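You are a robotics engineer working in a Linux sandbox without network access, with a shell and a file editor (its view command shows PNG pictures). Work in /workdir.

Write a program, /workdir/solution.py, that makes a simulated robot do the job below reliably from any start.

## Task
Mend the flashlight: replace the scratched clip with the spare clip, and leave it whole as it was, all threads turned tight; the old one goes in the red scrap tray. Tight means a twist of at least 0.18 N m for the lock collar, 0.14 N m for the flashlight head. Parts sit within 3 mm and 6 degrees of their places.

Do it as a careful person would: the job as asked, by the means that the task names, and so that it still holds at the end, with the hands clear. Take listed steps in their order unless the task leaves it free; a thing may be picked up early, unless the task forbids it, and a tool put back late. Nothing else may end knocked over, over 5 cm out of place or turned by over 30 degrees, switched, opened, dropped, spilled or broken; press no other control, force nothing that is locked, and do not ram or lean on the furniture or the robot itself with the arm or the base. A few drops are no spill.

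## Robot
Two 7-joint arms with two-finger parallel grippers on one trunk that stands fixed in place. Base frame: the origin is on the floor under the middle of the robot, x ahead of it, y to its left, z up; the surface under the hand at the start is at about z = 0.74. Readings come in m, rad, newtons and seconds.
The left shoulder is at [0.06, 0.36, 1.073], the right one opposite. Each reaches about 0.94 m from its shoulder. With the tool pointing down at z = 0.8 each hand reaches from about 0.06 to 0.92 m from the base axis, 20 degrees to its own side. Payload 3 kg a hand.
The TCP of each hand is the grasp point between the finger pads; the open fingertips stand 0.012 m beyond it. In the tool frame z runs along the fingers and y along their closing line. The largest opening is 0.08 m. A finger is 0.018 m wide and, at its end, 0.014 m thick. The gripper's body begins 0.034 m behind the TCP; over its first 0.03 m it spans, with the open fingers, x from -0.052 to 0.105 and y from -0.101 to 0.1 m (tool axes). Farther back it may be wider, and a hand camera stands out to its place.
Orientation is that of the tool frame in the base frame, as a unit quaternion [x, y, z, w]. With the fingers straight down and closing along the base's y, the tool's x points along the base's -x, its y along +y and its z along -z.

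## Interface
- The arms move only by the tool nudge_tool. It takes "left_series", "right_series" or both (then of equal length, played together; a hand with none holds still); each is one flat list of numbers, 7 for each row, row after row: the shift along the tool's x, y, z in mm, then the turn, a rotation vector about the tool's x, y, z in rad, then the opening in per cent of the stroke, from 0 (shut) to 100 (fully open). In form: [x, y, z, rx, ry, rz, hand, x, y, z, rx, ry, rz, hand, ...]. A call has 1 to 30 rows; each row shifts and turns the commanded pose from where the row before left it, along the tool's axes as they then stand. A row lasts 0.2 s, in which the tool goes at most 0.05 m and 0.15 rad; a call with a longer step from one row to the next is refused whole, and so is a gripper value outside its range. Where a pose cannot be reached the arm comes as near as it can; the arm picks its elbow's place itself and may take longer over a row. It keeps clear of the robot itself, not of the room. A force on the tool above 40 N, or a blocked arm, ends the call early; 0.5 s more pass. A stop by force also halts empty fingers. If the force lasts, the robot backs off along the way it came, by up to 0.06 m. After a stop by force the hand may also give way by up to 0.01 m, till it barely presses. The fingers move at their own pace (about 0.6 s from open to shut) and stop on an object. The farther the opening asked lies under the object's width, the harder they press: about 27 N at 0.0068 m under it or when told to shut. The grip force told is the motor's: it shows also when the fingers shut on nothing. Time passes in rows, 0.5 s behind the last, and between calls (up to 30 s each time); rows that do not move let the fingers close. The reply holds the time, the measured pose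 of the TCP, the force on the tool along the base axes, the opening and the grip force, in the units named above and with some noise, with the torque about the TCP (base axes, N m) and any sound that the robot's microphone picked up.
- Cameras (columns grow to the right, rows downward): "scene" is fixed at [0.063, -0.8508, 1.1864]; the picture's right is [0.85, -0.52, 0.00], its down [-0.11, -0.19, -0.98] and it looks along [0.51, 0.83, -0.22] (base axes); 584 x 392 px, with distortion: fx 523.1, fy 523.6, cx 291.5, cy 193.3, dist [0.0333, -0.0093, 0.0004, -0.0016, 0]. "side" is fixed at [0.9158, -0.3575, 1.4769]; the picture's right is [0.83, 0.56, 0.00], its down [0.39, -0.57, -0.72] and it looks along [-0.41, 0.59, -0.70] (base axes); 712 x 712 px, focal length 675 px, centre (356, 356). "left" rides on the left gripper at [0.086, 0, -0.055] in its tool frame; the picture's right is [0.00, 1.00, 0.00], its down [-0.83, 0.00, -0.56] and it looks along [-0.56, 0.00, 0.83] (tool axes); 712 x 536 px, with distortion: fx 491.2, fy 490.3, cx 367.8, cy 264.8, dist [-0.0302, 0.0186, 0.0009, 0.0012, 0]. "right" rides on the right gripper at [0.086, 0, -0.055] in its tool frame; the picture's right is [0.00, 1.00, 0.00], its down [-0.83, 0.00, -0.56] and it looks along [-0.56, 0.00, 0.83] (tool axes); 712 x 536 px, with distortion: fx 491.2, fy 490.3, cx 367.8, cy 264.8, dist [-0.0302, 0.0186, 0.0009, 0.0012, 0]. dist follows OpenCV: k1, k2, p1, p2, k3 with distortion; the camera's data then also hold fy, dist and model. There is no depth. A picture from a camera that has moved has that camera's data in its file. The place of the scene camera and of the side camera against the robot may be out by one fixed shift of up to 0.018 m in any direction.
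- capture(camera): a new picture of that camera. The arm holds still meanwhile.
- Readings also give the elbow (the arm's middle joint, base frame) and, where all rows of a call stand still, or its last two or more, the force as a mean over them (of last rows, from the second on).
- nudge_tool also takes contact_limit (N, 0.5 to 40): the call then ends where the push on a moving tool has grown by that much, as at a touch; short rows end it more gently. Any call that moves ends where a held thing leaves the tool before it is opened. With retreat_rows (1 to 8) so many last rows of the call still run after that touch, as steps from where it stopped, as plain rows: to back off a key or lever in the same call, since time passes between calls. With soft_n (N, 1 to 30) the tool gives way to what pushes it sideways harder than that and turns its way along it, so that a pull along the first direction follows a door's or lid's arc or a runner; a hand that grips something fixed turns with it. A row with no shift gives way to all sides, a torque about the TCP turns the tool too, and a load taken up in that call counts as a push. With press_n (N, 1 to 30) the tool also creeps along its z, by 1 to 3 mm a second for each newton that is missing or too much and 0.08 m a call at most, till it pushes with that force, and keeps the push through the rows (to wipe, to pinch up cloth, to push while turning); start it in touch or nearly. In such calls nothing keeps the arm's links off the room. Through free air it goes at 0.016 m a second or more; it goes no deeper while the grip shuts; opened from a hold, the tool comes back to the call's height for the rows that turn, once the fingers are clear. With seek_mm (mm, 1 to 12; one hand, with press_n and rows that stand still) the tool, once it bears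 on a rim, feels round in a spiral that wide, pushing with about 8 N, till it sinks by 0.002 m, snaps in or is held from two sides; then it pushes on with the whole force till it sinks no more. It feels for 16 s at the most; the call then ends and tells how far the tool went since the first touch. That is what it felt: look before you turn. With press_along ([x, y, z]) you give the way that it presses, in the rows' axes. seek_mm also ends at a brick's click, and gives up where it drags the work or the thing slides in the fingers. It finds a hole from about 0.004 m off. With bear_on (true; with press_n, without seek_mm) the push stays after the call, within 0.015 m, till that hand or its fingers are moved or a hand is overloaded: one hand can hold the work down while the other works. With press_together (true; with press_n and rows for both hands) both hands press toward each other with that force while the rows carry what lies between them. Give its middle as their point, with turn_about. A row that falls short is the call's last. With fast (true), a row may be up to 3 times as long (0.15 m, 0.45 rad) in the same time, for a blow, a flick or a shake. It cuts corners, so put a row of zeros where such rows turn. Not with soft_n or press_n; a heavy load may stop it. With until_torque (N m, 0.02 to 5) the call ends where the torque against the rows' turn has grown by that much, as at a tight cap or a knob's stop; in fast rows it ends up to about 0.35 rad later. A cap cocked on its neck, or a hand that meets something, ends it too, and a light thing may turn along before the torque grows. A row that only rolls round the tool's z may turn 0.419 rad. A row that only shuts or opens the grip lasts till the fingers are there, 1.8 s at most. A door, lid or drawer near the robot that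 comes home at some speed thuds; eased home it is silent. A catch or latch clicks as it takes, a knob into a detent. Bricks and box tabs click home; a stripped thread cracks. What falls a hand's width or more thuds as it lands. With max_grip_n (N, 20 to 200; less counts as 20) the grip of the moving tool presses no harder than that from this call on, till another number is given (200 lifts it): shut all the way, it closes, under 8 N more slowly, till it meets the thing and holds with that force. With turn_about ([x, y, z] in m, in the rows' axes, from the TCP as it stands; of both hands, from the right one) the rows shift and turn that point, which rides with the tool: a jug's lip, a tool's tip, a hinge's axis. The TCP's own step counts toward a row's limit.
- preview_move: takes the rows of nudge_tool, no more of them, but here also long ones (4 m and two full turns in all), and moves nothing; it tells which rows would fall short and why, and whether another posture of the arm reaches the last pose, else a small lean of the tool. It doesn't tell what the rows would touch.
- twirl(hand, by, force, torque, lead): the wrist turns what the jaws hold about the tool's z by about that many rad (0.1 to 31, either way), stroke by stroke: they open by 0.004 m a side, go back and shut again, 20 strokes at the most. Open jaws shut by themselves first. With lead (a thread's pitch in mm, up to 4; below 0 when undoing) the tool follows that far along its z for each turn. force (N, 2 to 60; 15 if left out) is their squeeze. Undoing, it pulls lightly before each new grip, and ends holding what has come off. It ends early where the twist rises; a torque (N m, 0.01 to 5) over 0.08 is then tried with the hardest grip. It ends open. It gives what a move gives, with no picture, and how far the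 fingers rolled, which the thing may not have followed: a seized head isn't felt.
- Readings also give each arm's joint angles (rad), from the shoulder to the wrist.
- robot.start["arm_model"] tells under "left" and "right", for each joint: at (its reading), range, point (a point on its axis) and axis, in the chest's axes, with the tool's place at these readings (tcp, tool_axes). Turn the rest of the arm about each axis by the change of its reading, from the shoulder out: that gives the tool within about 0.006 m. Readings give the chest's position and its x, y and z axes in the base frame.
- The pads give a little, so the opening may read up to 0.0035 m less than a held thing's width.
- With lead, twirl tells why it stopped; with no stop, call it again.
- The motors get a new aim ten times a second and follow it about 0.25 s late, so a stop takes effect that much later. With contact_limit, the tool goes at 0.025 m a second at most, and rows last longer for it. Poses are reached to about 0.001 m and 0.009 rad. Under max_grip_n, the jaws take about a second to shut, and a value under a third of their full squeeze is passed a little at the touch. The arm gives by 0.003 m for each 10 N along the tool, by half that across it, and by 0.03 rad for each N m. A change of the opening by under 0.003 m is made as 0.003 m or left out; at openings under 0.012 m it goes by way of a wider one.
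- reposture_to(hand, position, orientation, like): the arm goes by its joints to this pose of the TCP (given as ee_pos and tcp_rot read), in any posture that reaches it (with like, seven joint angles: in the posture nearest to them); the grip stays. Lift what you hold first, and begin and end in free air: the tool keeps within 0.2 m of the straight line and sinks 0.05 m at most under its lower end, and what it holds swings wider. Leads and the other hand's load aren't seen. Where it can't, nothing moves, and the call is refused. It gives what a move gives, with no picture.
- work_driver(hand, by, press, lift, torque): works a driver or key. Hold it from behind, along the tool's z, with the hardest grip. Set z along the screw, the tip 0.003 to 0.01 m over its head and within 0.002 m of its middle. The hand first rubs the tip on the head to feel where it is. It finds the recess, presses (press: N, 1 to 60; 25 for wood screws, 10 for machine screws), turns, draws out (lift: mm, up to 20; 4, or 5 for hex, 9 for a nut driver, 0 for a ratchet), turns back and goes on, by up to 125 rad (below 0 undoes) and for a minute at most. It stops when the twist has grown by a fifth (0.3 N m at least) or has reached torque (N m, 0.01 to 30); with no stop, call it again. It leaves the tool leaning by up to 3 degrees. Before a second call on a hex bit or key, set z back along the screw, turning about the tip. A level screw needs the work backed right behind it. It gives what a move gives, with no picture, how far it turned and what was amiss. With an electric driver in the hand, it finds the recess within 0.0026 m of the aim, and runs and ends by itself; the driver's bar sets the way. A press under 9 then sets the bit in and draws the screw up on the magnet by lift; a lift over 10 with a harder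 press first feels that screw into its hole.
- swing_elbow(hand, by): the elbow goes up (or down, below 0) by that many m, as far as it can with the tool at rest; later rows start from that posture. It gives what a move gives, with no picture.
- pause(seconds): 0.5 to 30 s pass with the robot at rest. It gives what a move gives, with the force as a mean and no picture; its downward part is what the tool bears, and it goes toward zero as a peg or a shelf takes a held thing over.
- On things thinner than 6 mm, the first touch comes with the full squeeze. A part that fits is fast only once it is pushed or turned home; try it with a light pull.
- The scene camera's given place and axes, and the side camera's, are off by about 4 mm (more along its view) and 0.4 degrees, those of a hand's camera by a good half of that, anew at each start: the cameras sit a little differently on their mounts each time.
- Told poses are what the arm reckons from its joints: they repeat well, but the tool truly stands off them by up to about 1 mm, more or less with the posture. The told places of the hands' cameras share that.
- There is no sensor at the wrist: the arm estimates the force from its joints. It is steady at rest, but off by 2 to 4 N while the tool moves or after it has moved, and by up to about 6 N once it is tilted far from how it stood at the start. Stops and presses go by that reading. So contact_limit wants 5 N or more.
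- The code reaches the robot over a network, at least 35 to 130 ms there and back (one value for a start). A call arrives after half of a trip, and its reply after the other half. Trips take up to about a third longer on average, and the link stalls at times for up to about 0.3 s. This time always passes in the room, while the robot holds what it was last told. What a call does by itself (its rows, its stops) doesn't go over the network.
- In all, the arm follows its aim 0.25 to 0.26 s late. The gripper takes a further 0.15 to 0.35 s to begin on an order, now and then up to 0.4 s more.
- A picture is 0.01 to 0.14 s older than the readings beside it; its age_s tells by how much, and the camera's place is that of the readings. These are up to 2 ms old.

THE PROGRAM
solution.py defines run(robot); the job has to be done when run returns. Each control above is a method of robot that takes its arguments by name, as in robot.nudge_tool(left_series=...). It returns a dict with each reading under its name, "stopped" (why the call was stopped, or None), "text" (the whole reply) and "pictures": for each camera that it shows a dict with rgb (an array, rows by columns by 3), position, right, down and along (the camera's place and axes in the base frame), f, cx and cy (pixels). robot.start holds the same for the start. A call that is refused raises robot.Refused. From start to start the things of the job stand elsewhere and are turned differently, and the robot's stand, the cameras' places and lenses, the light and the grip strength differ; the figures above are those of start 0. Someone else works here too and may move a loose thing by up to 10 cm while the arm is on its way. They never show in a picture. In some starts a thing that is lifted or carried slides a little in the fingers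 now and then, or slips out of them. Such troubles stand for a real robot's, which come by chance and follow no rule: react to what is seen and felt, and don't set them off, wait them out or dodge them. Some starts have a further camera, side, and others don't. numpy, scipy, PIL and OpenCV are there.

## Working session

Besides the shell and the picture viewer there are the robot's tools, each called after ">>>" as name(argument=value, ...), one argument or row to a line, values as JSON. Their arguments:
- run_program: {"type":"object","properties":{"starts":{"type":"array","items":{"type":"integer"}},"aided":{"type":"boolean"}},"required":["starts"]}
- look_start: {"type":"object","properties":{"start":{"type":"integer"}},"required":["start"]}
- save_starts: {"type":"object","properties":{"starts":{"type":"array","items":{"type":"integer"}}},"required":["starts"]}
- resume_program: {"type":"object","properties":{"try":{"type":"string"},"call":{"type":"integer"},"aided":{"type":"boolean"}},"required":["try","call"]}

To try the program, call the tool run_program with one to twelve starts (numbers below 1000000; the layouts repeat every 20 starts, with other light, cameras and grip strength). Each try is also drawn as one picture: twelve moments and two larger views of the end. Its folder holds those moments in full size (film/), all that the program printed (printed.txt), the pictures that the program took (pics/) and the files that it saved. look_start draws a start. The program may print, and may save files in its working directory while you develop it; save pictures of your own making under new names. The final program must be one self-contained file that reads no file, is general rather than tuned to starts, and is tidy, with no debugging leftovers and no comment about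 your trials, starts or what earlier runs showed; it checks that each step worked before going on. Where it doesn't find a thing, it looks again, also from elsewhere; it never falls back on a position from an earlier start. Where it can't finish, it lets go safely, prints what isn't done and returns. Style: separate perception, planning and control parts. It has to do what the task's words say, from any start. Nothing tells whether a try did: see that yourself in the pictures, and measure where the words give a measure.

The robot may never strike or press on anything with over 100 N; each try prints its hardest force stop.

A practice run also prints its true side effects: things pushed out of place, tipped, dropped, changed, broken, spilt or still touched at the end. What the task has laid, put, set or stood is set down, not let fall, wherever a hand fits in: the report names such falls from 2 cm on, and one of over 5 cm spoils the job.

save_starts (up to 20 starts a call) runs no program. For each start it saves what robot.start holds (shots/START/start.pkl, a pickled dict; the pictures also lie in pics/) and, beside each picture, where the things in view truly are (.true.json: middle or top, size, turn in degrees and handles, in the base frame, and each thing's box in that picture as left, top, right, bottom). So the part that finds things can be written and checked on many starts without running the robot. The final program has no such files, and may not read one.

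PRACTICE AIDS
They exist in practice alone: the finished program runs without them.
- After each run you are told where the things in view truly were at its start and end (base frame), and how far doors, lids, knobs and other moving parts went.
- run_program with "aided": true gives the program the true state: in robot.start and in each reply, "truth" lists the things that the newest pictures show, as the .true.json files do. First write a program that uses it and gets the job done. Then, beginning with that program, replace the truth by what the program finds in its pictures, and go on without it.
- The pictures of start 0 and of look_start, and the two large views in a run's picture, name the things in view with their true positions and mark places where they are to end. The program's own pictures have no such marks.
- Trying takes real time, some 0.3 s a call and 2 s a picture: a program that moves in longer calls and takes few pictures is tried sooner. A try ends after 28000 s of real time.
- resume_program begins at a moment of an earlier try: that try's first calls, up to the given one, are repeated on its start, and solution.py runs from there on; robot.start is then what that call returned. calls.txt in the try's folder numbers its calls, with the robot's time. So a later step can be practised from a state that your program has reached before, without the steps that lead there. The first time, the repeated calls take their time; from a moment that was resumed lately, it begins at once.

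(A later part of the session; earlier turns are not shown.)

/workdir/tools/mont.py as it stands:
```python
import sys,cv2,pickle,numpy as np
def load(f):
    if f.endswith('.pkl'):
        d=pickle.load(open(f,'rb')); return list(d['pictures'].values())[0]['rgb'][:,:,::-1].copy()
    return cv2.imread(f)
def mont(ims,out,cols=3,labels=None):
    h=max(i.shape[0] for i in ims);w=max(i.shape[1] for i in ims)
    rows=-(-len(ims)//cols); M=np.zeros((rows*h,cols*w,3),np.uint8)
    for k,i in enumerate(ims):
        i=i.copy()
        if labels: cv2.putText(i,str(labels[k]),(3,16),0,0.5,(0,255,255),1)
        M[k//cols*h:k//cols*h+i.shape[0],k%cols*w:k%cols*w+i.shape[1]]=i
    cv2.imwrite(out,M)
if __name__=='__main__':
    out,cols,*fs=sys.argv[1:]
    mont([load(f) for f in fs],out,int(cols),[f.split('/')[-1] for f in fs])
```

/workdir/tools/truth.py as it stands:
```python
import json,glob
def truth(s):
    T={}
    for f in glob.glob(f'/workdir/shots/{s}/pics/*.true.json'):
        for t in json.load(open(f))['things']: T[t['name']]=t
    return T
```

```bash
cd /workdir; mkdir -p src; cat > src/10_geometry.py <<'E'
"""Mend the flashlight: swap its scratched pocket clip for the spare one.

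The barrel stands in a bolted fixture. On its neck sit, from below: the clip, the orange grip
ring, the green lanyard ring and the lock collar, which carries the lamp module and the head.
Turning the head unscrews head, lamp and collar as one piece, called the top here. The robot
parks the top and both rings on the bench, lays the old clip in the tray, fits the spare clip,
and builds the flashlight up again.

Lengths are in metres, angles in radians, poses are 4 x 4 matrices in the base frame.
"""

from functools import cached_property

import cv2
import numpy as np
from scipy import ndimage
from scipy.optimize import least_squares
from scipy.spatial.transform import Rotation

# ======================================================================================
# Geometry
# ======================================================================================

MM = 0.001
UP = np.array([0.0, 0.0, 1.0])
TOOL_DOWN = np.diag([-1.0, 1.0, -1.0])


def pose(position=(0, 0, 0), rotation=None):
    matrix = np.eye(4)
    matrix[:3, 3] = position
    if rotation is not None:
        matrix[:3, :3] = rotation
    return matrix


def rotation_about(vector):
    return Rotation.from_rotvec(vector).as_matrix()


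def rotation_vector(matrix):
    return Rotation.from_matrix(matrix[:3, :3]).as_rotvec()


def inverse(matrix):
    return pose(-matrix[:3, :3].T @ matrix[:3, 3], matrix[:3, :3].T)


def apply(matrix, points):
    return np.asarray(points) @ matrix[:3, :3].T + matrix[:3, 3]


def shifted(matrix, shift):
    return pose(matrix[:3, 3] + shift, matrix[:3, :3])


def raised(matrix, height):
    return shifted(matrix, height * UP)


def upright(xy, z, yaw=0.0):
    """Pose of a part whose axis is vertical."""
    return pose((xy[0], xy[1], z), rotation_about(yaw * UP))


def tool_pose(position, yaw=0.0, lean=0.0):
    """Tool pointing down; a positive lean points the fingers away from the hand's camera."""
    return pose(position, rotation_about(yaw * UP) @ rotation_about((0, -lean, 0)) @ TOOL_DOWN)


def wrap(angle, period=2 * np.pi):
    return (angle + period / 2) % period - period / 2


def heading(vector):
    return float(np.arctan2(vector[1], vector[0]))


def direction(angle):
    return np.array([np.cos(angle), np.sin(angle)])


def part_yaw(matrix):
    return heading(matrix[:3, 0])


def tool_yaw(matrix):
    return heading(matrix[:3, 1]) - np.pi / 2


def tilt(matrix):
    """Angle between a part's axis and the vertical."""
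    return float(np.arccos(np.clip(matrix[2, 2], -1, 1)))


def distance(a, b):
    return float(np.linalg.norm(np.asarray(a) - np.asarray(b)))


def turn_between(a, b):
    return float(np.linalg.norm(rotation_vector(a[:3, :3].T @ b[:3, :3])))


E
cat > src/30_view.py <<'E'
# ======================================================================================
# Perception: pictures and outlines
# ======================================================================================


def ramp(values, low, high):
    """0 at low, 1 at high; low may be the greater of the two."""
    return np.clip((values - low) / (high - low), 0, 1)


class View:
    """A picture with its camera, and maps that tell how well each pixel fits a colour."""

    def __init__(self, picture, camera=None, tool=None, gap=None):
        self.rgb = cv2.GaussianBlur(picture["rgb"].astype(np.float32), (0, 0), 0.8)
        self.camera = told_camera(picture) if camera is None else camera
        self.tool, self.gap = tool, gap
        self.focal = np.array([picture["f"], picture.get("fy", picture["f"])])
        self.centre = np.array([picture["cx"], picture["cy"]])
        self.distortion = np.array(picture.get("dist", np.zeros(5)), float)
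        self.size = np.array(self.rgb.shape[1::-1])

    def project(self, points, camera=None):
        """Pixels of points; those behind or far beside the camera land far outside."""
        local = apply(inverse(self.camera if camera is None else camera), points)
        x, y = np.moveaxis(local[..., :2] / np.maximum(local[..., 2:], 0.005), -1, 0)
        k1, k2, p1, p2, k3 = self.distortion
        r2 = np.minimum(x * x + y * y, 1.5)
        radial = 1 + r2 * (k1 + r2 * (k2 + r2 * k3))
        cross = np.clip(2 * x * y, -1.5, 1.5)
        u = x * radial + p1 * cross + p2 * (r2 + 2 * np.minimum(x * x, 1.5))
        v = y * radial + p2 * cross + p1 * (r2 + 2 * np.minimum(y * y, 1.5))
        pixels = np.stack([u, v], -1) * self.focal + self.centre
        return np.where(local[..., 2:] > 0.005, pixels, -1e4)

    def sample(self, image, pixels, outside=0.0):
        pixels = np.asarray(pixels, np.float32)
        flat = pixels.reshape(-1, pixels.shape[-2], 2)
        values = cv2.remap(image, flat, None, cv2.INTER_LINEAR,
                           borderMode=cv2.BORDER_CONSTANT, borderValue=outside)
        return values.reshape(pixels.shape[:-1] + image.shape[2:])

    def sees(self, points):
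        """Whether points lie in the picture and are not behind the fingers."""
        return self.sample(self.open_view, self.project(points)) > 0.5

    @cached_property
    def open_view(self):
        mask = np.ones(self.rgb.shape[:2], np.float32)
        if self.tool is not None:
            for corners in finger_blocks(self.gap):
                pixels = self.project(apply(self.tool, corners)).round().astype(np.int32)
                cv2.fillConvexPoly(mask, cv2.convexHull(pixels), 0.0)
        return mask

    @cached_property
    def tones(self):
        """Log red/green, log green/blue and brightness, all relative to the bench's wood."""
        logs = np.log(self.rgb + 4)
        a, b = logs[..., 0] - logs[..., 1], logs[..., 1] - logs[..., 2]
        light = self.rgb.mean(2)
        wood = (a > 0.08) & (a < 0.55) & (b > 0.18) & (b < 0.65) & (light > 80)
        if wood.mean() < 0.02:
            return a - 0.22, b - 0.33, light / 140
        return a - np.median(a[wood]), b - np.median(b[wood]), light / np.median(light[wood])

    @cached_property
    def colours(self):
        a, b, light = self.tones
        lit = ramp(light, 0.04, 0.10)
        maps = {
            "green": ramp(a, -0.28, -0.50) * ramp(b, -0.22, -0.05) * lit,
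            "orange": ramp(a, 0.25, 0.48) * ramp(b, 0.05, 0.28) * lit,
            "red": ramp(a, 0.30, 0.55) * ramp(b, 0.15, -0.02) * lit,
            "blue": ramp(a, -0.28, -0.45) * ramp(b, -0.42, -0.55) * lit,
            "black": ramp(light, 0.30, 0.14) * ramp(a + b, -0.05, -0.25),
            "dark": ramp(np.log(light + 0.02), -0.6, -2.2),
            "grey": ramp(np.hypot(a + 0.2, b + 0.32), 0.32, 0.18) * ramp(light, 0.15, 0.3),
            "white": ramp(b, -0.14, -0.22) * ramp(light, 0.6, 0.8),
            "wood": ramp(np.hypot(a - 0.03, b - 0.03), 0.26, 0.18) * ramp(light, 0.18, 0.28),
        }
        return {name: image.astype(np.float32) for name, image in maps.items()}


def told_camera(picture):
    axes = np.column_stack([picture["right"], picture["down"], picture["along"]])
    return pose(picture["position"], Rotation.from_matrix(axes).as_matrix())


def paint(view, faces, corner, shape, zoom):
    """Mask of faces (in the base frame) in a zoomed window of the picture."""
    mask = np.zeros(shape, np.uint8)
    pixels = np.clip((view.project(faces) - corner) * zoom, -2e4, 2e4)
    for face in (pixels * 8).round().astype(np.int32):
        cv2.fillConvexPoly(mask, face, 1, shift=3)
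    return mask


def outline(view, shape, where, hidden_by=()):
    """Visible outline of a shape: its points, their pixels and the outward normals there."""
    zoom = 3
    ends = view.project(apply(where, shape.edges))
    pixels, along = ends.mean(1), ends[:, 1] - ends[:, 0]
    length = np.linalg.norm(along, axis=1, keepdims=True)
    normals = along[:, ::-1] * (1, -1) / np.maximum(length, 1e-6)
    usable = (length[:, 0] > 0.5) & np.all((pixels > 3) & (pixels < view.size - 4), axis=1)
    if not usable.any():
        return np.zeros((0, 3)), np.zeros((0, 2)), np.zeros((0, 2))
    points, pixels, normals = shape.edges.mean(1)[usable], pixels[usable], normals[usable]
    corner = pixels.min(0) - 8
    window = ((pixels.max(0) + 8 - corner) * zoom).astype(int)[::-1]

    def at(mask, step):
        column, row = ((pixels + step * normals - corner) * zoom).round().astype(int).T
        return mask[row, column].astype(int)

    body = paint(view, apply(where, shape.faces), corner, window, zoom)
    side = at(body, -0.9) - at(body, 0.9)
    keep = (side != 0) & (at(body, -3) - at(body, 3) == side)
    keep &= view.sample(view.open_view, pixels + 3 * side[:, None] * normals) > 0.5
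    for other, other_pose in hidden_by:
        cover = paint(view, apply(other_pose, other.faces), corner, window, zoom)
        keep &= at(cover, -4) + at(cover, 0) + at(cover, 4) == 0
    return points[keep], pixels[keep], (normals * side[:, None])[keep]


def find_edges(view, colour, pixels, normals, reach):
    """Along each normal, where the colour ends, and how distinctly (0 to 1)."""
    steps = np.arange(-reach - 4, reach + 4.1, 0.5)
    lines = pixels[:, None] + steps[None, :, None] * normals[:, None]
    profile = ndimage.uniform_filter1d(view.sample(view.colours[colour], lines), 5, axis=1)
    drop = profile[:, :-8] - profile[:, 8:]
    steps = steps[4:-4]
    best = np.argmax(drop * (1 - 0.3 * np.abs(steps) / (reach + 2)), axis=1)
    rgb = np.sqrt(view.sample(view.rgb, lines))
    contrast = ((rgb[:, 3:-5] - rgb[:, 5:-3]) ** 2).sum(2) ** 2
    contrast *= np.abs(steps - steps[best, None]) <= 1.5
    offsets = (contrast * steps).sum(1) / (contrast.sum(1) + 1e-9)
    return offsets, np.clip(drop[np.arange(len(best)), best], 0, 1)


def moved(where, change):
    return pose(where[:3, 3] + change[:3], rotation_about(change[3:]) @ where[:3, :3])


def fit_outline(sightings, shape, guess, spread, reach=12):
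    """Pose near guess at which the shape's outline meets the edges in the pictures.

    sightings are (view, frame, hidden_by): the pose is counted in that frame. spread tells how
    far it may depart from guess: three shifts, three turns, 0 for a fixed one. Returns the pose
    and the share of the outline that lies on an edge.
    """
    spread = np.asarray(spread, float)
    free = np.eye(6)[spread > 0] * spread
    change, support = np.zeros(len(free)), 0.0
    for search in (reach, reach, reach / 2, max(reach / 4, 3), 3):
        where = moved(guess, change @ free)
        slopes, offsets, strengths = [], [], []
        for view, frame, hidden_by in sightings:
            points, pixels, normals = outline(view, shape, frame @ where, hidden_by)
            if len(points) == 0:
                continue
            offset, strength = find_edges(view, shape.colour, pixels, normals, search)
            here = view.project(apply(frame @ where, points))
            nudged = [view.project(apply(frame @ moved(where, 0.01 * step), points)) for step in free]
            slopes.append(((np.array(nudged) - here) * normals).sum(2).T / 0.01)
            offsets.append(offset)
            strengths.append(strength)
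        if sum(map(len, offsets)) < 10:
            return guess, 0.0
        slope, offset, strength = np.vstack(slopes), np.hstack(offsets), np.hstack(strengths)
        step = np.zeros(len(free))
        for width in np.geomspace(search, max(search / 6, 0.7), 8):
            weight = strength / (1 + ((offset - slope @ step) / width) ** 2) ** 2 / 4
            step = np.linalg.solve(slope.T @ (weight[:, None] * slope) + np.eye(len(free)),
                                   slope.T @ (weight * offset) - change)
        change += step
        support = float(np.mean((np.abs(offset - slope @ step) < 1.5) & (strength > 0.15)))
    return moved(guess, change @ free), support


E
cat > src/20_models.py <<'E'
# ======================================================================================
# Shapes of the things (profiles and corners in millimetres)
# ======================================================================================


def lathe(profile, centre=(0, 0), sides=48):
    """Faces of the solid swept by a list of (radius, height) round a vertical axis."""
    angles = np.linspace(0, 2 * np.pi, sides + 1)
    grid = np.array([[(centre[0] + r * np.cos(a), centre[1] + r * np.sin(a), z) for a in angles]
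                     for r, z in profile])
    return quads(grid)


def quads(grid):
    corners = [grid[:-1, :-1], grid[:-1, 1:], grid[1:, 1:], grid[1:, :-1]]
    return np.stack(corners, 2).reshape(-1, 4, 3) * MM


def tube(inner, outer, height, bevel, centre=(0, 0), sides=48):
    """A ring whose hole is bevelled at both ends."""
    profile = [(outer, 0), (outer, height), (inner + bevel, height), (inner, height - bevel),
               (inner, bevel), (inner + bevel, 0), (outer, 0)]
    return lathe(profile, centre, sides)


def strip(path, width, thickness):
    """A flat bar along a path of (x, z), in short pieces."""
    xs, zs = np.array(path, float).T
    heights = np.linspace(zs[0], zs[-1], 20)
    section = np.array([(0, -1), (0, 0), (0, 1), (1, 1), (1, -1), (0, -1)]) * (thickness, width / 2)
    return quads(np.array([[(np.interp(z, zs, xs) + dx, y, z) for dx, y in section] for z in heights]))


def box(xs, ys, zs):
    return np.array([(x, y, z) for x in xs for y in ys for z in zs], float) * MM


class Shape:
    """Faces of one colour, with their edges."""

    def __init__(self, colour, *pieces):
        self.colour = colour
        self.faces = np.concatenate(pieces)
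        edges = np.stack([self.faces, np.roll(self.faces, 1, axis=1)], 2).reshape(-1, 2, 3)
        _, first = np.unique(edges.mean(1).round(6) + 0.0, axis=0, return_index=True)
        self.edges = edges[first]


def finger_blocks(gap):
    """Corners, in the tool frame, of the convex blocks that make up both fingers."""
    half = gap / 2 / MM
    for sign in (-1, 1):
        yield box((-10, 10), (sign * (half - 0.3), sign * (half + 17)), (-9, 13))
        yield np.vstack([box((-12, 12), (sign * (half + 5), sign * (half + 18)), (-6,)),
                         box((-13, 13), (sign * (half + 5), sign * (half + 30)), (-36,))])


BENCH = 0.74
BEZEL = Shape("black", lathe([(0, 35), (20.2, 35), (20.2, 38), (0, 38)]))
LANYARD = Shape("green", tube(12.6, 16.4, 6, 1), tube(3, 6.2, 6, 0, (0, -22), 20))
GRIP = Shape("orange", tube(12.6, 21.2, 8, 1))
BORE = Shape("dark", lathe([(0, 0), (8.7, 0)]))
CLIP_FACES = [tube(12.6, 17.3, 4, 1), strip([(-19, -56), (-19, 4)], 10, 2)]
SPARE = Shape("black", *CLIP_FACES)
E
cat > tools/lib.py <<'E'
import glob,pickle,sys
sys.path.insert(0,'/workdir/tools')
exec(''.join(open(f).read() for f in sorted(glob.glob('/workdir/src/[1-9]*.py'))))
from mont import mont
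from truth import truth
def draw(img,view,shape,where,hidden=(),col=(0,255,255),zoom=1):
    pts,px,n=outline(view,shape,where,hidden)
    for p in px: cv2.circle(img,tuple((((p+0.5)*zoom-0.5)*16).astype(int)),12,col,-1,shift=4)
def bgr(view): return np.ascontiguousarray(view.raw[:,:,::-1]) if hasattr(view,'raw') else np.clip(view.rgb[:,:,::-1],0,255).astype(np.uint8)
E
cat > tools/t1.py <<'E'
exec(open('/workdir/tools/lib.py').read())
MOUNT=pose((0.086,0,-0.055),np.column_stack([(0,1,0),(-0.8269,0,-0.5623),(-0.5623,0,0.8269)]))
FIX=np.eye(4)
def V(f,side='left'):
    d=pickle.load(open(f,'rb')); p=d['pictures'][side]
    tool=pose(d[side+'_ee_pos'],told_camera(p)[:3,:3]@MOUNT[:3,:3].T)
    v=View(p,tool@MOUNT@FIX,tool,d[side+'_finger_gap']); v.raw=p['rgb']; return v
I=np.eye(4)
obs=[]
for n in ['top1','top2','top3','top4']:
    v=V(f'runs/003_start0/{n}.pkl'); w,s=fit_outline([(v,I,())],BEZEL,upright((0.705,0.17),0.863),[.005,.005,.005,0,0,0],20); print(n,w[:3,3]*1000,s); obs.append((v,v.project(apply(w,[[0,0,.038]]))[0]))
for n in ['007_start0/c0','007_start0/o0','006_start0/open90','007_start0/g1','007_start0/c1','007_start0/o1']:
    v=V(f'runs/{n}.pkl'); w,s=fit_outline([(v,I,())],BORE,upright((0.705,0.17),0.872),[.005,.005,.005,0,0,0],20); print(n,w[:3,3]*1000,s); obs.append((v,v.project(w[None,:3,3])[0]))
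def res(x):
    F=moved(I,x[:6]); r=[]
    for k,(v,px) in enumerate(obs): r+=list(v.project([[x[6],x[7],0.901 if k<4 else 0.872]],v.camera@F)[0]-px)
    return np.r_[np.array(r)/0.5,x[:3]/0.0025,x[3:6]/0.005]
o=least_squares(res,[0,0,0,0,0,0,0.705,0.17],x_scale=0.001); print((o.x*1000).round(2),(o.fun[:-6]*0.5).round(1))
FIX=moved(I,o.x[:6]); np.save('view/fix0.npy',FIX)
E
python3 tools/t1.py
```

```text
top1 [702.96396847 170.21025729 862.38067662] 0.7333333333333333
top2 [705.76723874 170.17557613 860.31876085] 0.5689655172413793
top3 [703.6627673  168.77937367 862.58910396] 0.6842105263157895
top4 [704.59207171 168.88767798 861.81594633] 0.8032786885245902
007_start0/c0 [706.16838728 170.0887967  868.42290601] 1.0
007_start0/o0 [706.04826084 170.34615654 868.36500381] 1.0
006_start0/open90 [705.03777047 170.45236633 868.83819923] 1.0
007_start0/g1 [704.75090672 171.15166662 869.2681296 ] 1.0
007_start0/c1 [705. 170. 872.] 0.0
007_start0/o1 [706.62323355 170.0702694  869.7629212 ] 1.0
[-4.0000e-02  4.6600e+00  3.2900e+00  1.8610e+01 -2.4700e+00 -1.2500e+00
  7.0509e+02  1.6986e+02] [ 0.1  0.5  0.1 -1.6  0.1 -1.2 -0.4 -1.6  0.5  0.6 -1.   1.4  0.8 -0.1
 -0.5  2.2  0.2 -3.2  0.1  2.8]
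```

```bash
cd /workdir; ls; ls src tools; wc -l src/* tools/*
```

```text
pics
runs
shots
solution.py
src
start0
tools
view
src:
10_geometry.py
20_models.py
30_view.py

tools:
base.py
colours.py
e1.py
lib.py
mont.py
summ.py
t1.py
truth.py
  103 src/10_geometry.py
   64 src/20_models.py
  181 src/30_view.py
   53 tools/base.py
   22 tools/colours.py
   13 tools/e1.py
    9 tools/lib.py
   16 tools/mont.py
   10 tools/summ.py
   19 tools/t1.py
    6 tools/truth.py
  496 total
```

```bash
cd /workdir; cat src/10_geometry.py src/20_models.py src/30_view.py
```

```text
"""Mend the flashlight: swap its scratched pocket clip for the spare one.

The barrel stands in a bolted fixture. On its neck sit, from below: the clip, the orange grip
ring, the green lanyard ring and the lock collar, which carries the lamp module and the head.
Turning the head unscrews head, lamp and collar as one piece, called the top here. The robot
parks the top and both rings on the bench, lays the old clip in the tray, fits the spare clip,
and builds the flashlight up again.

Lengths are in metres, angles in radians, poses are 4 x 4 matrices in the base frame.
"""

from functools import cached_property

import cv2
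import numpy as np
from scipy import ndimage
from scipy.optimize import least_squares
from scipy.spatial.transform import Rotation

# ======================================================================================
# Geometry
# ======================================================================================

MM = 0.001
UP = np.array([0.0, 0.0, 1.0])
TOOL_DOWN = np.diag([-1.0, 1.0, -1.0])


def pose(position=(0, 0, 0), rotation=None):
    matrix = np.eye(4)
    matrix[:3, 3] = position
    if rotation is not None:
        matrix[:3, :3] = rotation
    return matrix


def rotation_about(vector):
    return Rotation.from_rotvec(vector).as_matrix()


def rotation_vector(matrix):
    return Rotation.from_matrix(matrix[:3, :3]).as_rotvec()


def inverse(matrix):
    return pose(-matrix[:3, :3].T @ matrix[:3, 3], matrix[:3, :3].T)


def apply(matrix, points):
    return np.asarray(points) @ matrix[:3, :3].T + matrix[:3, 3]


def shifted(matrix, shift):
    return pose(matrix[:3, 3] + shift, matrix[:3, :3])


def raised(matrix, height):
    return shifted(matrix, height * UP)


def upright(xy, z, yaw=0.0):
    """Pose of a part whose axis is vertical."""
    return pose((xy[0], xy[1], z), rotation_about(yaw * UP))


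def tool_pose(position, yaw=0.0, lean=0.0):
    """Tool pointing down; a positive lean points the fingers away from the hand's camera."""
    return pose(position, rotation_about(yaw * UP) @ rotation_about((0, -lean, 0)) @ TOOL_DOWN)


def wrap(angle, period=2 * np.pi):
    return (angle + period / 2) % period - period / 2


def heading(vector):
    return float(np.arctan2(vector[1], vector[0]))


def direction(angle):
    return np.array([np.cos(angle), np.sin(angle)])


def part_yaw(matrix):
    return heading(matrix[:3, 0])


def tool_yaw(matrix):
    return heading(matrix[:3, 1]) - np.pi / 2


def tilt(matrix):
    """Angle between a part's axis and the vertical."""
    return float(np.arccos(np.clip(matrix[2, 2], -1, 1)))


def distance(a, b):
    return float(np.linalg.norm(np.asarray(a) - np.asarray(b)))


def turn_between(a, b):
    return float(np.linalg.norm(rotation_vector(a[:3, :3].T @ b[:3, :3])))


# ======================================================================================
# Shapes of the things (profiles and corners in millimetres)
# ======================================================================================


def lathe(profile, centre=(0, 0), sides=48):
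    """Faces of the solid swept by a list of (radius, height) round a vertical axis."""
    angles = np.linspace(0, 2 * np.pi, sides + 1)
    grid = np.array([[(centre[0] + r * np.cos(a), centre[1] + r * np.sin(a), z) for a in angles]
                     for r, z in profile])
    return quads(grid)


def quads(grid):
    corners = [grid[:-1, :-1], grid[:-1, 1:], grid[1:, 1:], grid[1:, :-1]]
    return np.stack(corners, 2).reshape(-1, 4, 3) * MM


def tube(inner, outer, height, bevel, centre=(0, 0), sides=48):
    """A ring whose hole is bevelled at both ends."""
    profile = [(outer, 0), (outer, height), (inner + bevel, height), (inner, height - bevel),
               (inner, bevel), (inner + bevel, 0), (outer, 0)]
    return lathe(profile, centre, sides)


def strip(path, width, thickness):
    """A flat bar along a path of (x, z), in short pieces."""
    xs, zs = np.array(path, float).T
    heights = np.linspace(zs[0], zs[-1], 20)
    section = np.array([(0, -1), (0, 0), (0, 1), (1, 1), (1, -1), (0, -1)]) * (thickness, width / 2)
    return quads(np.array([[(np.interp(z, zs, xs) + dx, y, z) for dx, y in section] for z in heights]))


def box(xs, ys, zs):
    return np.array([(x, y, z) for x in xs for y in ys for z in zs], float) * MM


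class Shape:
    """Faces of one colour, with their edges."""

    def __init__(self, colour, *pieces):
        self.colour = colour
        self.faces = np.concatenate(pieces)
        edges = np.stack([self.faces, np.roll(self.faces, 1, axis=1)], 2).reshape(-1, 2, 3)
        _, first = np.unique(edges.mean(1).round(6) + 0.0, axis=0, return_index=True)
        self.edges = edges[first]


def finger_blocks(gap):
    """Corners, in the tool frame, of the convex blocks that make up both fingers."""
    half = gap / 2 / MM
    for sign in (-1, 1):
        yield box((-10, 10), (sign * (half - 0.3), sign * (half + 17)), (-9, 13))
        yield np.vstack([box((-12, 12), (sign * (half + 5), sign * (half + 18)), (-6,)),
                         box((-13, 13), (sign * (half + 5), sign * (half + 30)), (-36,))])


BENCH = 0.74
BEZEL = Shape("black", lathe([(0, 35), (20.2, 35), (20.2, 38), (0, 38)]))
LANYARD = Shape("green", tube(12.6, 16.4, 6, 1), tube(3, 6.2, 6, 0, (0, -22), 20))
GRIP = Shape("orange", tube(12.6, 21.2, 8, 1))
BORE = Shape("dark", lathe([(0, 0), (8.7, 0)]))
CLIP_FACES = [tube(12.6, 17.3, 4, 1), strip([(-19, -56), (-19, 4)], 10, 2)]
SPARE = Shape("black", *CLIP_FACES)
# ======================================================================================
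# Perception: pictures and outlines
# ======================================================================================


def ramp(values, low, high):
    """0 at low, 1 at high; low may be the greater of the two."""
    return np.clip((values - low) / (high - low), 0, 1)


class View:
    """A picture with its camera, and maps that tell how well each pixel fits a colour."""

    def __init__(self, picture, camera=None, tool=None, gap=None):
        self.rgb = cv2.GaussianBlur(picture["rgb"].astype(np.float32), (0, 0), 0.8)
        self.camera = told_camera(picture) if camera is None else camera
        self.tool, self.gap = tool, gap
        self.focal = np.array([picture["f"], picture.get("fy", picture["f"])])
        self.centre = np.array([picture["cx"], picture["cy"]])
        self.distortion = np.array(picture.get("dist", np.zeros(5)), float)
        self.size = np.array(self.rgb.shape[1::-1])

    def project(self, points, camera=None):
        """Pixels of points; those behind or far beside the camera land far outside."""
        local = apply(inverse(self.camera if camera is None else camera), points)
        x, y = np.moveaxis(local[..., :2] / np.maximum(local[..., 2:], 0.005), -1, 0)
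        k1, k2, p1, p2, k3 = self.distortion
        r2 = np.minimum(x * x + y * y, 1.5)
        radial = 1 + r2 * (k1 + r2 * (k2 + r2 * k3))
        cross = np.clip(2 * x * y, -1.5, 1.5)
        u = x * radial + p1 * cross + p2 * (r2 + 2 * np.minimum(x * x, 1.5))
        v = y * radial + p2 * cross + p1 * (r2 + 2 * np.minimum(y * y, 1.5))
        pixels = np.stack([u, v], -1) * self.focal + self.centre
        return np.where(local[..., 2:] > 0.005, pixels, -1e4)

    def sample(self, image, pixels, outside=0.0):
        pixels = np.asarray(pixels, np.float32)
        flat = pixels.reshape(-1, pixels.shape[-2], 2)
        values = cv2.remap(image, flat, None, cv2.INTER_LINEAR,
                           borderMode=cv2.BORDER_CONSTANT, borderValue=outside)
        return values.reshape(pixels.shape[:-1] + image.shape[2:])

    def sees(self, points):
        """Whether points lie in the picture and are not behind the fingers."""
        return self.sample(self.open_view, self.project(points)) > 0.5

    @cached_property
    def open_view(self):
        mask = np.ones(self.rgb.shape[:2], np.float32)
        if self.tool is not None:
            for corners in finger_blocks(self.gap):
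                pixels = self.project(apply(self.tool, corners)).round().astype(np.int32)
                cv2.fillConvexPoly(mask, cv2.convexHull(pixels), 0.0)
        return mask

    @cached_property
    def tones(self):
        """Log red/green, log green/blue and brightness, all relative to the bench's wood."""
        logs = np.log(self.rgb + 4)
        a, b = logs[..., 0] - logs[..., 1], logs[..., 1] - logs[..., 2]
        light = self.rgb.mean(2)
        wood = (a > 0.08) & (a < 0.55) & (b > 0.18) & (b < 0.65) & (light > 80)
        if wood.mean() < 0.02:
            return a - 0.22, b - 0.33, light / 140
        return a - np.median(a[wood]), b - np.median(b[wood]), light / np.median(light[wood])

    @cached_property
    def colours(self):
        a, b, light = self.tones
        lit = ramp(light, 0.04, 0.10)
        maps = {
            "green": ramp(a, -0.28, -0.50) * ramp(b, -0.22, -0.05) * lit,
            "orange": ramp(a, 0.25, 0.48) * ramp(b, 0.05, 0.28) * lit,
            "red": ramp(a, 0.30, 0.55) * ramp(b, 0.15, -0.02) * lit,
            "blue": ramp(a, -0.28, -0.45) * ramp(b, -0.42, -0.55) * lit,
            "black": ramp(light, 0.30, 0.14) * ramp(a + b, -0.05, -0.25),
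            "dark": ramp(np.log(light + 0.02), -0.6, -2.2),
            "grey": ramp(np.hypot(a + 0.2, b + 0.32), 0.32, 0.18) * ramp(light, 0.15, 0.3),
            "white": ramp(b, -0.14, -0.22) * ramp(light, 0.6, 0.8),
            "wood": ramp(np.hypot(a - 0.03, b - 0.03), 0.26, 0.18) * ramp(light, 0.18, 0.28),
        }
        return {name: image.astype(np.float32) for name, image in maps.items()}


def told_camera(picture):
    axes = np.column_stack([picture["right"], picture["down"], picture["along"]])
    return pose(picture["position"], Rotation.from_matrix(axes).as_matrix())


def paint(view, faces, corner, shape, zoom):
    """Mask of faces (in the base frame) in a zoomed window of the picture."""
    mask = np.zeros(shape, np.uint8)
    pixels = np.clip((view.project(faces) - corner) * zoom, -2e4, 2e4)
    for face in (pixels * 8).round().astype(np.int32):
        cv2.fillConvexPoly(mask, face, 1, shift=3)
    return mask


def outline(view, shape, where, hidden_by=()):
    """Visible outline of a shape: its points, their pixels and the outward normals there."""
    zoom = 3
    ends = view.project(apply(where, shape.edges))
    pixels, along = ends.mean(1), ends[:, 1] - ends[:, 0]
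    length = np.linalg.norm(along, axis=1, keepdims=True)
    normals = along[:, ::-1] * (1, -1) / np.maximum(length, 1e-6)
    usable = (length[:, 0] > 0.5) & np.all((pixels > 3) & (pixels < view.size - 4), axis=1)
    if not usable.any():
        return np.zeros((0, 3)), np.zeros((0, 2)), np.zeros((0, 2))
    points, pixels, normals = shape.edges.mean(1)[usable], pixels[usable], normals[usable]
    corner = pixels.min(0) - 8
    window = ((pixels.max(0) + 8 - corner) * zoom).astype(int)[::-1]

    def at(mask, step):
        column, row = ((pixels + step * normals - corner) * zoom).round().astype(int).T
        return mask[row, column].astype(int)

    body = paint(view, apply(where, shape.faces), corner, window, zoom)
    side = at(body, -0.9) - at(body, 0.9)
    keep = (side != 0) & (at(body, -3) - at(body, 3) == side)
    keep &= view.sample(view.open_view, pixels + 3 * side[:, None] * normals) > 0.5
    for other, other_pose in hidden_by:
        cover = paint(view, apply(other_pose, other.faces), corner, window, zoom)
        keep &= at(cover, -4) + at(cover, 0) + at(cover, 4) == 0
    return points[keep], pixels[keep], (normals * side[:, None])[keep]


def find_edges(view, colour, pixels, normals, reach):
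    """Along each normal, where the colour ends, and how distinctly (0 to 1)."""
    steps = np.arange(-reach - 4, reach + 4.1, 0.5)
    lines = pixels[:, None] + steps[None, :, None] * normals[:, None]
    profile = ndimage.uniform_filter1d(view.sample(view.colours[colour], lines), 5, axis=1)
    drop = profile[:, :-8] - profile[:, 8:]
    steps = steps[4:-4]
    best = np.argmax(drop * (1 - 0.3 * np.abs(steps) / (reach + 2)), axis=1)
    rgb = np.sqrt(view.sample(view.rgb, lines))
    contrast = ((rgb[:, 3:-5] - rgb[:, 5:-3]) ** 2).sum(2) ** 2
    contrast *= np.abs(steps - steps[best, None]) <= 1.5
    offsets = (contrast * steps).sum(1) / (contrast.sum(1) + 1e-9)
    return offsets, np.clip(drop[np.arange(len(best)), best], 0, 1)


def moved(where, change):
    return pose(where[:3, 3] + change[:3], rotation_about(change[3:]) @ where[:3, :3])


def fit_outline(sightings, shape, guess, spread, reach=12):
    """Pose near guess at which the shape's outline meets the edges in the pictures.

    sightings are (view, frame, hidden_by): the pose is counted in that frame. spread tells how
    far it may depart from guess: three shifts, three turns, 0 for a fixed one. Returns the pose
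    and the share of the outline that lies on an edge.
    """
    spread = np.asarray(spread, float)
    free = np.eye(6)[spread > 0] * spread
    change, support = np.zeros(len(free)), 0.0
    for search in (reach, reach, reach / 2, max(reach / 4, 3), 3):
        where = moved(guess, change @ free)
        slopes, offsets, strengths = [], [], []
        for view, frame, hidden_by in sightings:
            points, pixels, normals = outline(view, shape, frame @ where, hidden_by)
            if len(points) == 0:
                continue
            offset, strength = find_edges(view, shape.colour, pixels, normals, search)
            here = view.project(apply(frame @ where, points))
            nudged = [view.project(apply(frame @ moved(where, 0.01 * step), points)) for step in free]
            slopes.append(((np.array(nudged) - here) * normals).sum(2).T / 0.01)
            offsets.append(offset)
            strengths.append(strength)
        if sum(map(len, offsets)) < 10:
            return guess, 0.0
        slope, offset, strength = np.vstack(slopes), np.hstack(offsets), np.hstack(strengths)
        step = np.zeros(len(free))
        for width in np.geomspace(search, max(search / 6, 0.7), 8):
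            weight = strength / (1 + ((offset - slope @ step) / width) ** 2) ** 2 / 4
            step = np.linalg.solve(slope.T @ (weight[:, None] * slope) + np.eye(len(free)),
                                   slope.T @ (weight * offset) - change)
        change += step
        support = float(np.mean((np.abs(offset - slope @ step) < 1.5) & (strength > 0.15)))
    return moved(guess, change @ free), support
```

```bash
cd /workdir; cat tools/base.py tools/e1.py tools/lib.py tools/t1.py tools/truth.py tools/mont.py
```

```text
import numpy as np, cv2, pickle
from scipy.spatial.transform import Rotation as Rot
DOWN = np.diag([-1.0, 1.0, -1.0])
def down(yaw=0.0, pitch=0.0):
    return Rot.from_euler('z', yaw).as_matrix() @ Rot.from_euler('y', -pitch).as_matrix() @ DOWN
class Arm:
    def __init__(s, robot, side):
        s.r, s.side, s.last = robot, side, robot.start
        if side+'_ee_pos' not in s.last: s.last=robot.pause(seconds=0.5)
        s.open = 100.0 if s.last[side+'_finger_gap']>0.078 else 0.0
        s.sync()
    def sync(s): s.cp, s.cR = s.p, s.R
    @property
    def p(s): return np.array(s.last[s.side+'_ee_pos'])
    @property
    def R(s): return Rot.from_quat(s.last[s.side+'_tcp_rot']).as_matrix()
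    @property
    def gap(s): return s.last[s.side+'_finger_gap']
    def show(s, tag):
        L=s.last; k=s.side
        extra=[l for l in L['text'].split('\n') if not l.startswith(('left_','right_','clock','chest','left joints','right joints','truth'))]
        print(tag, 't=%.1f'%L['clock'], 'p', np.round(s.p*1000,1), 'err',np.round((s.p-s.cp)*1000,1), 'rv', np.round(np.degrees(Rot.from_matrix(s.R@DOWN.T).as_rotvec()),1), 'F', L[k+'_ft_force'], 'T', L[k+'_ft_torque'], 'gap', L[k+'_finger_gap'], L[k+'_finger_force'], 'stop', (L['stopped'] or '')[:70], [e for e in extra if not e.startswith('stopped')] or '')
    def rows(s, rows, **kw):
        s.last = s.r.nudge_tool(**{s.side+'_series': [float(v) for r in rows for v in r]}, **kw)
        for r in rows:
            s.cp = s.cp + s.cR@np.array(r[:3])/1000; s.cR = s.cR@Rot.from_rotvec(r[3:6]).as_matrix()
        if s.last['stopped'] or 'press_n' in kw or 'soft_n' in kw: s.sync()
        return s.last
    def go(s, p, R=None, step=0.03, turn=0.12, hold=0, **kw):
        p0, R0 = s.cp, s.cR
        R = R0 if R is None else R
        rv = Rot.from_matrix(R0.T@R).as_rotvec()
        n = max(1, int(np.ceil(max(np.linalg.norm(p-p0)/step, np.linalg.norm(rv)/turn))))
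        rows=[]
        for i in range(n):
            Ri = R0@Rot.from_rotvec(rv*i/n).as_matrix()
            rows.append([*(Ri.T@(np.array(p)-p0)/n*1000), *(rv/n), s.open])
        rows += [[0]*6+[s.open]]*hold
        for i in range(0,len(rows),30):
            s.rows(rows[i:i+30], **kw)
            if s.last['stopped']: break
        return s.last
    def grip(s, pct, **kw):
        s.open=pct
        return s.rows([[0]*6+[pct]], **kw)
    def snap(s, name, cam=None):
        r = s.r.capture(camera=cam or s.side)
        pickle.dump({**s.last, **r}, open(name+'.pkl','wb'))
        s.truth={t['name']:t for t in r.get('truth',[])}
        return r
    def tell(s,*names):
        for n,t in s.truth.items():
            if any(k in n for k in names): print('     ',n,t.get('centre'),'yaw',t['yaw'],'tilt',t.get('tilt'),t.get('foot_top_z'), {k:v for k,v in t.items() if k not in('name','centre','yaw','tilt','foot_top_z','size','box')} or '')
def run(robot):
    f=np.array([0.705,0.17,0.0])
    a=Arm(robot,'left')
    Z=lambda p,z: np.array([p[0],p[1],z])
    a.go(Z(f,0.99),down(0))
    for step,kw in [(0.1,{}),(0.5,{}),(2,{}),(2,dict(contact_limit=5)),(8,{})]:
        E=[]
        for k in range(24):
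            a.rows([[0,0,step*(1 if k%8<4 else -1),0,0,0,100]],**kw); E.append((a.p-a.cp)*1000)
        E=np.array(E); D=E-E.mean(0)
        print(step,kw,'mean',E.mean(0).round(2),'sd',E.std(0).round(2),'ac',((D[1:]*D[:-1]).mean(0)/D.var(0)).round(2))
    print(a.last['text'].split('\n')[-4:])
    a.rows([[0,0,0,0,0,0,100]]*3); print(a.last['text'])
import glob,pickle,sys
sys.path.insert(0,'/workdir/tools')
exec(''.join(open(f).read() for f in sorted(glob.glob('/workdir/src/[1-9]*.py'))))
from mont import mont
from truth import truth
def draw(img,view,shape,where,hidden=(),col=(0,255,255),zoom=1):
    pts,px,n=outline(view,shape,where,hidden)
    for p in px: cv2.circle(img,tuple((((p+0.5)*zoom-0.5)*16).astype(int)),12,col,-1,shift=4)
def bgr(view): return np.ascontiguousarray(view.raw[:,:,::-1]) if hasattr(view,'raw') else np.clip(view.rgb[:,:,::-1],0,255).astype(np.uint8)
exec(open('/workdir/tools/lib.py').read())
MOUNT=pose((0.086,0,-0.055),np.column_stack([(0,1,0),(-0.8269,0,-0.5623),(-0.5623,0,0.8269)]))
FIX=np.eye(4)
def V(f,side='left'):
    d=pickle.load(open(f,'rb')); p=d['pictures'][side]
    tool=pose(d[side+'_ee_pos'],told_camera(p)[:3,:3]@MOUNT[:3,:3].T)
    v=View(p,tool@MOUNT@FIX,tool,d[side+'_finger_gap']); v.raw=p['rgb']; return v
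I=np.eye(4)
obs=[]
for n in ['top1','top2','top3','top4']:
    v=V(f'runs/003_start0/{n}.pkl'); w,s=fit_outline([(v,I,())],BEZEL,upright((0.705,0.17),0.863),[.005,.005,.005,0,0,0],20); print(n,w[:3,3]*1000,s); obs.append((v,v.project(apply(w,[[0,0,.038]]))[0]))
for n in ['007_start0/c0','007_start0/o0','006_start0/open90','007_start0/g1','007_start0/c1','007_start0/o1']:
    v=V(f'runs/{n}.pkl'); w,s=fit_outline([(v,I,())],BORE,upright((0.705,0.17),0.872),[.005,.005,.005,0,0,0],20); print(n,w[:3,3]*1000,s); obs.append((v,v.project(w[None,:3,3])[0]))
def res(x):
    F=moved(I,x[:6]); r=[]
    for k,(v,px) in enumerate(obs): r+=list(v.project([[x[6],x[7],0.901 if k<4 else 0.872]],v.camera@F)[0]-px)
    return np.r_[np.array(r)/0.5,x[:3]/0.0025,x[3:6]/0.005]
o=least_squares(res,[0,0,0,0,0,0,0.705,0.17],x_scale=0.001); print((o.x*1000).round(2),(o.fun[:-6]*0.5).round(1))
FIX=moved(I,o.x[:6]); np.save('view/fix0.npy',FIX)
import json,glob
def truth(s):
    T={}
    for f in glob.glob(f'/workdir/shots/{s}/pics/*.true.json'):
        for t in json.load(open(f))['things']: T[t['name']]=t
    return T
import sys,cv2,pickle,numpy as np
def load(f):
    if f.endswith('.pkl'):
        d=pickle.load(open(f,'rb')); return list(d['pictures'].values())[0]['rgb'][:,:,::-1].copy()
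    return cv2.imread(f)
def mont(ims,out,cols=3,labels=None):
    h=max(i.shape[0] for i in ims);w=max(i.shape[1] for i in ims)
    rows=-(-len(ims)//cols); M=np.zeros((rows*h,cols*w,3),np.uint8)
    for k,i in enumerate(ims):
        i=i.copy()
        if labels: cv2.putText(i,str(labels[k]),(3,16),0,0.5,(0,255,255),1)
        M[k//cols*h:k//cols*h+i.shape[0],k%cols*w:k%cols*w+i.shape[1]]=i
    cv2.imwrite(out,M)
if __name__=='__main__':
    out,cols,*fs=sys.argv[1:]
    mont([load(f) for f in fs],out,int(cols),[f.split('/')[-1] for f in fs])
```

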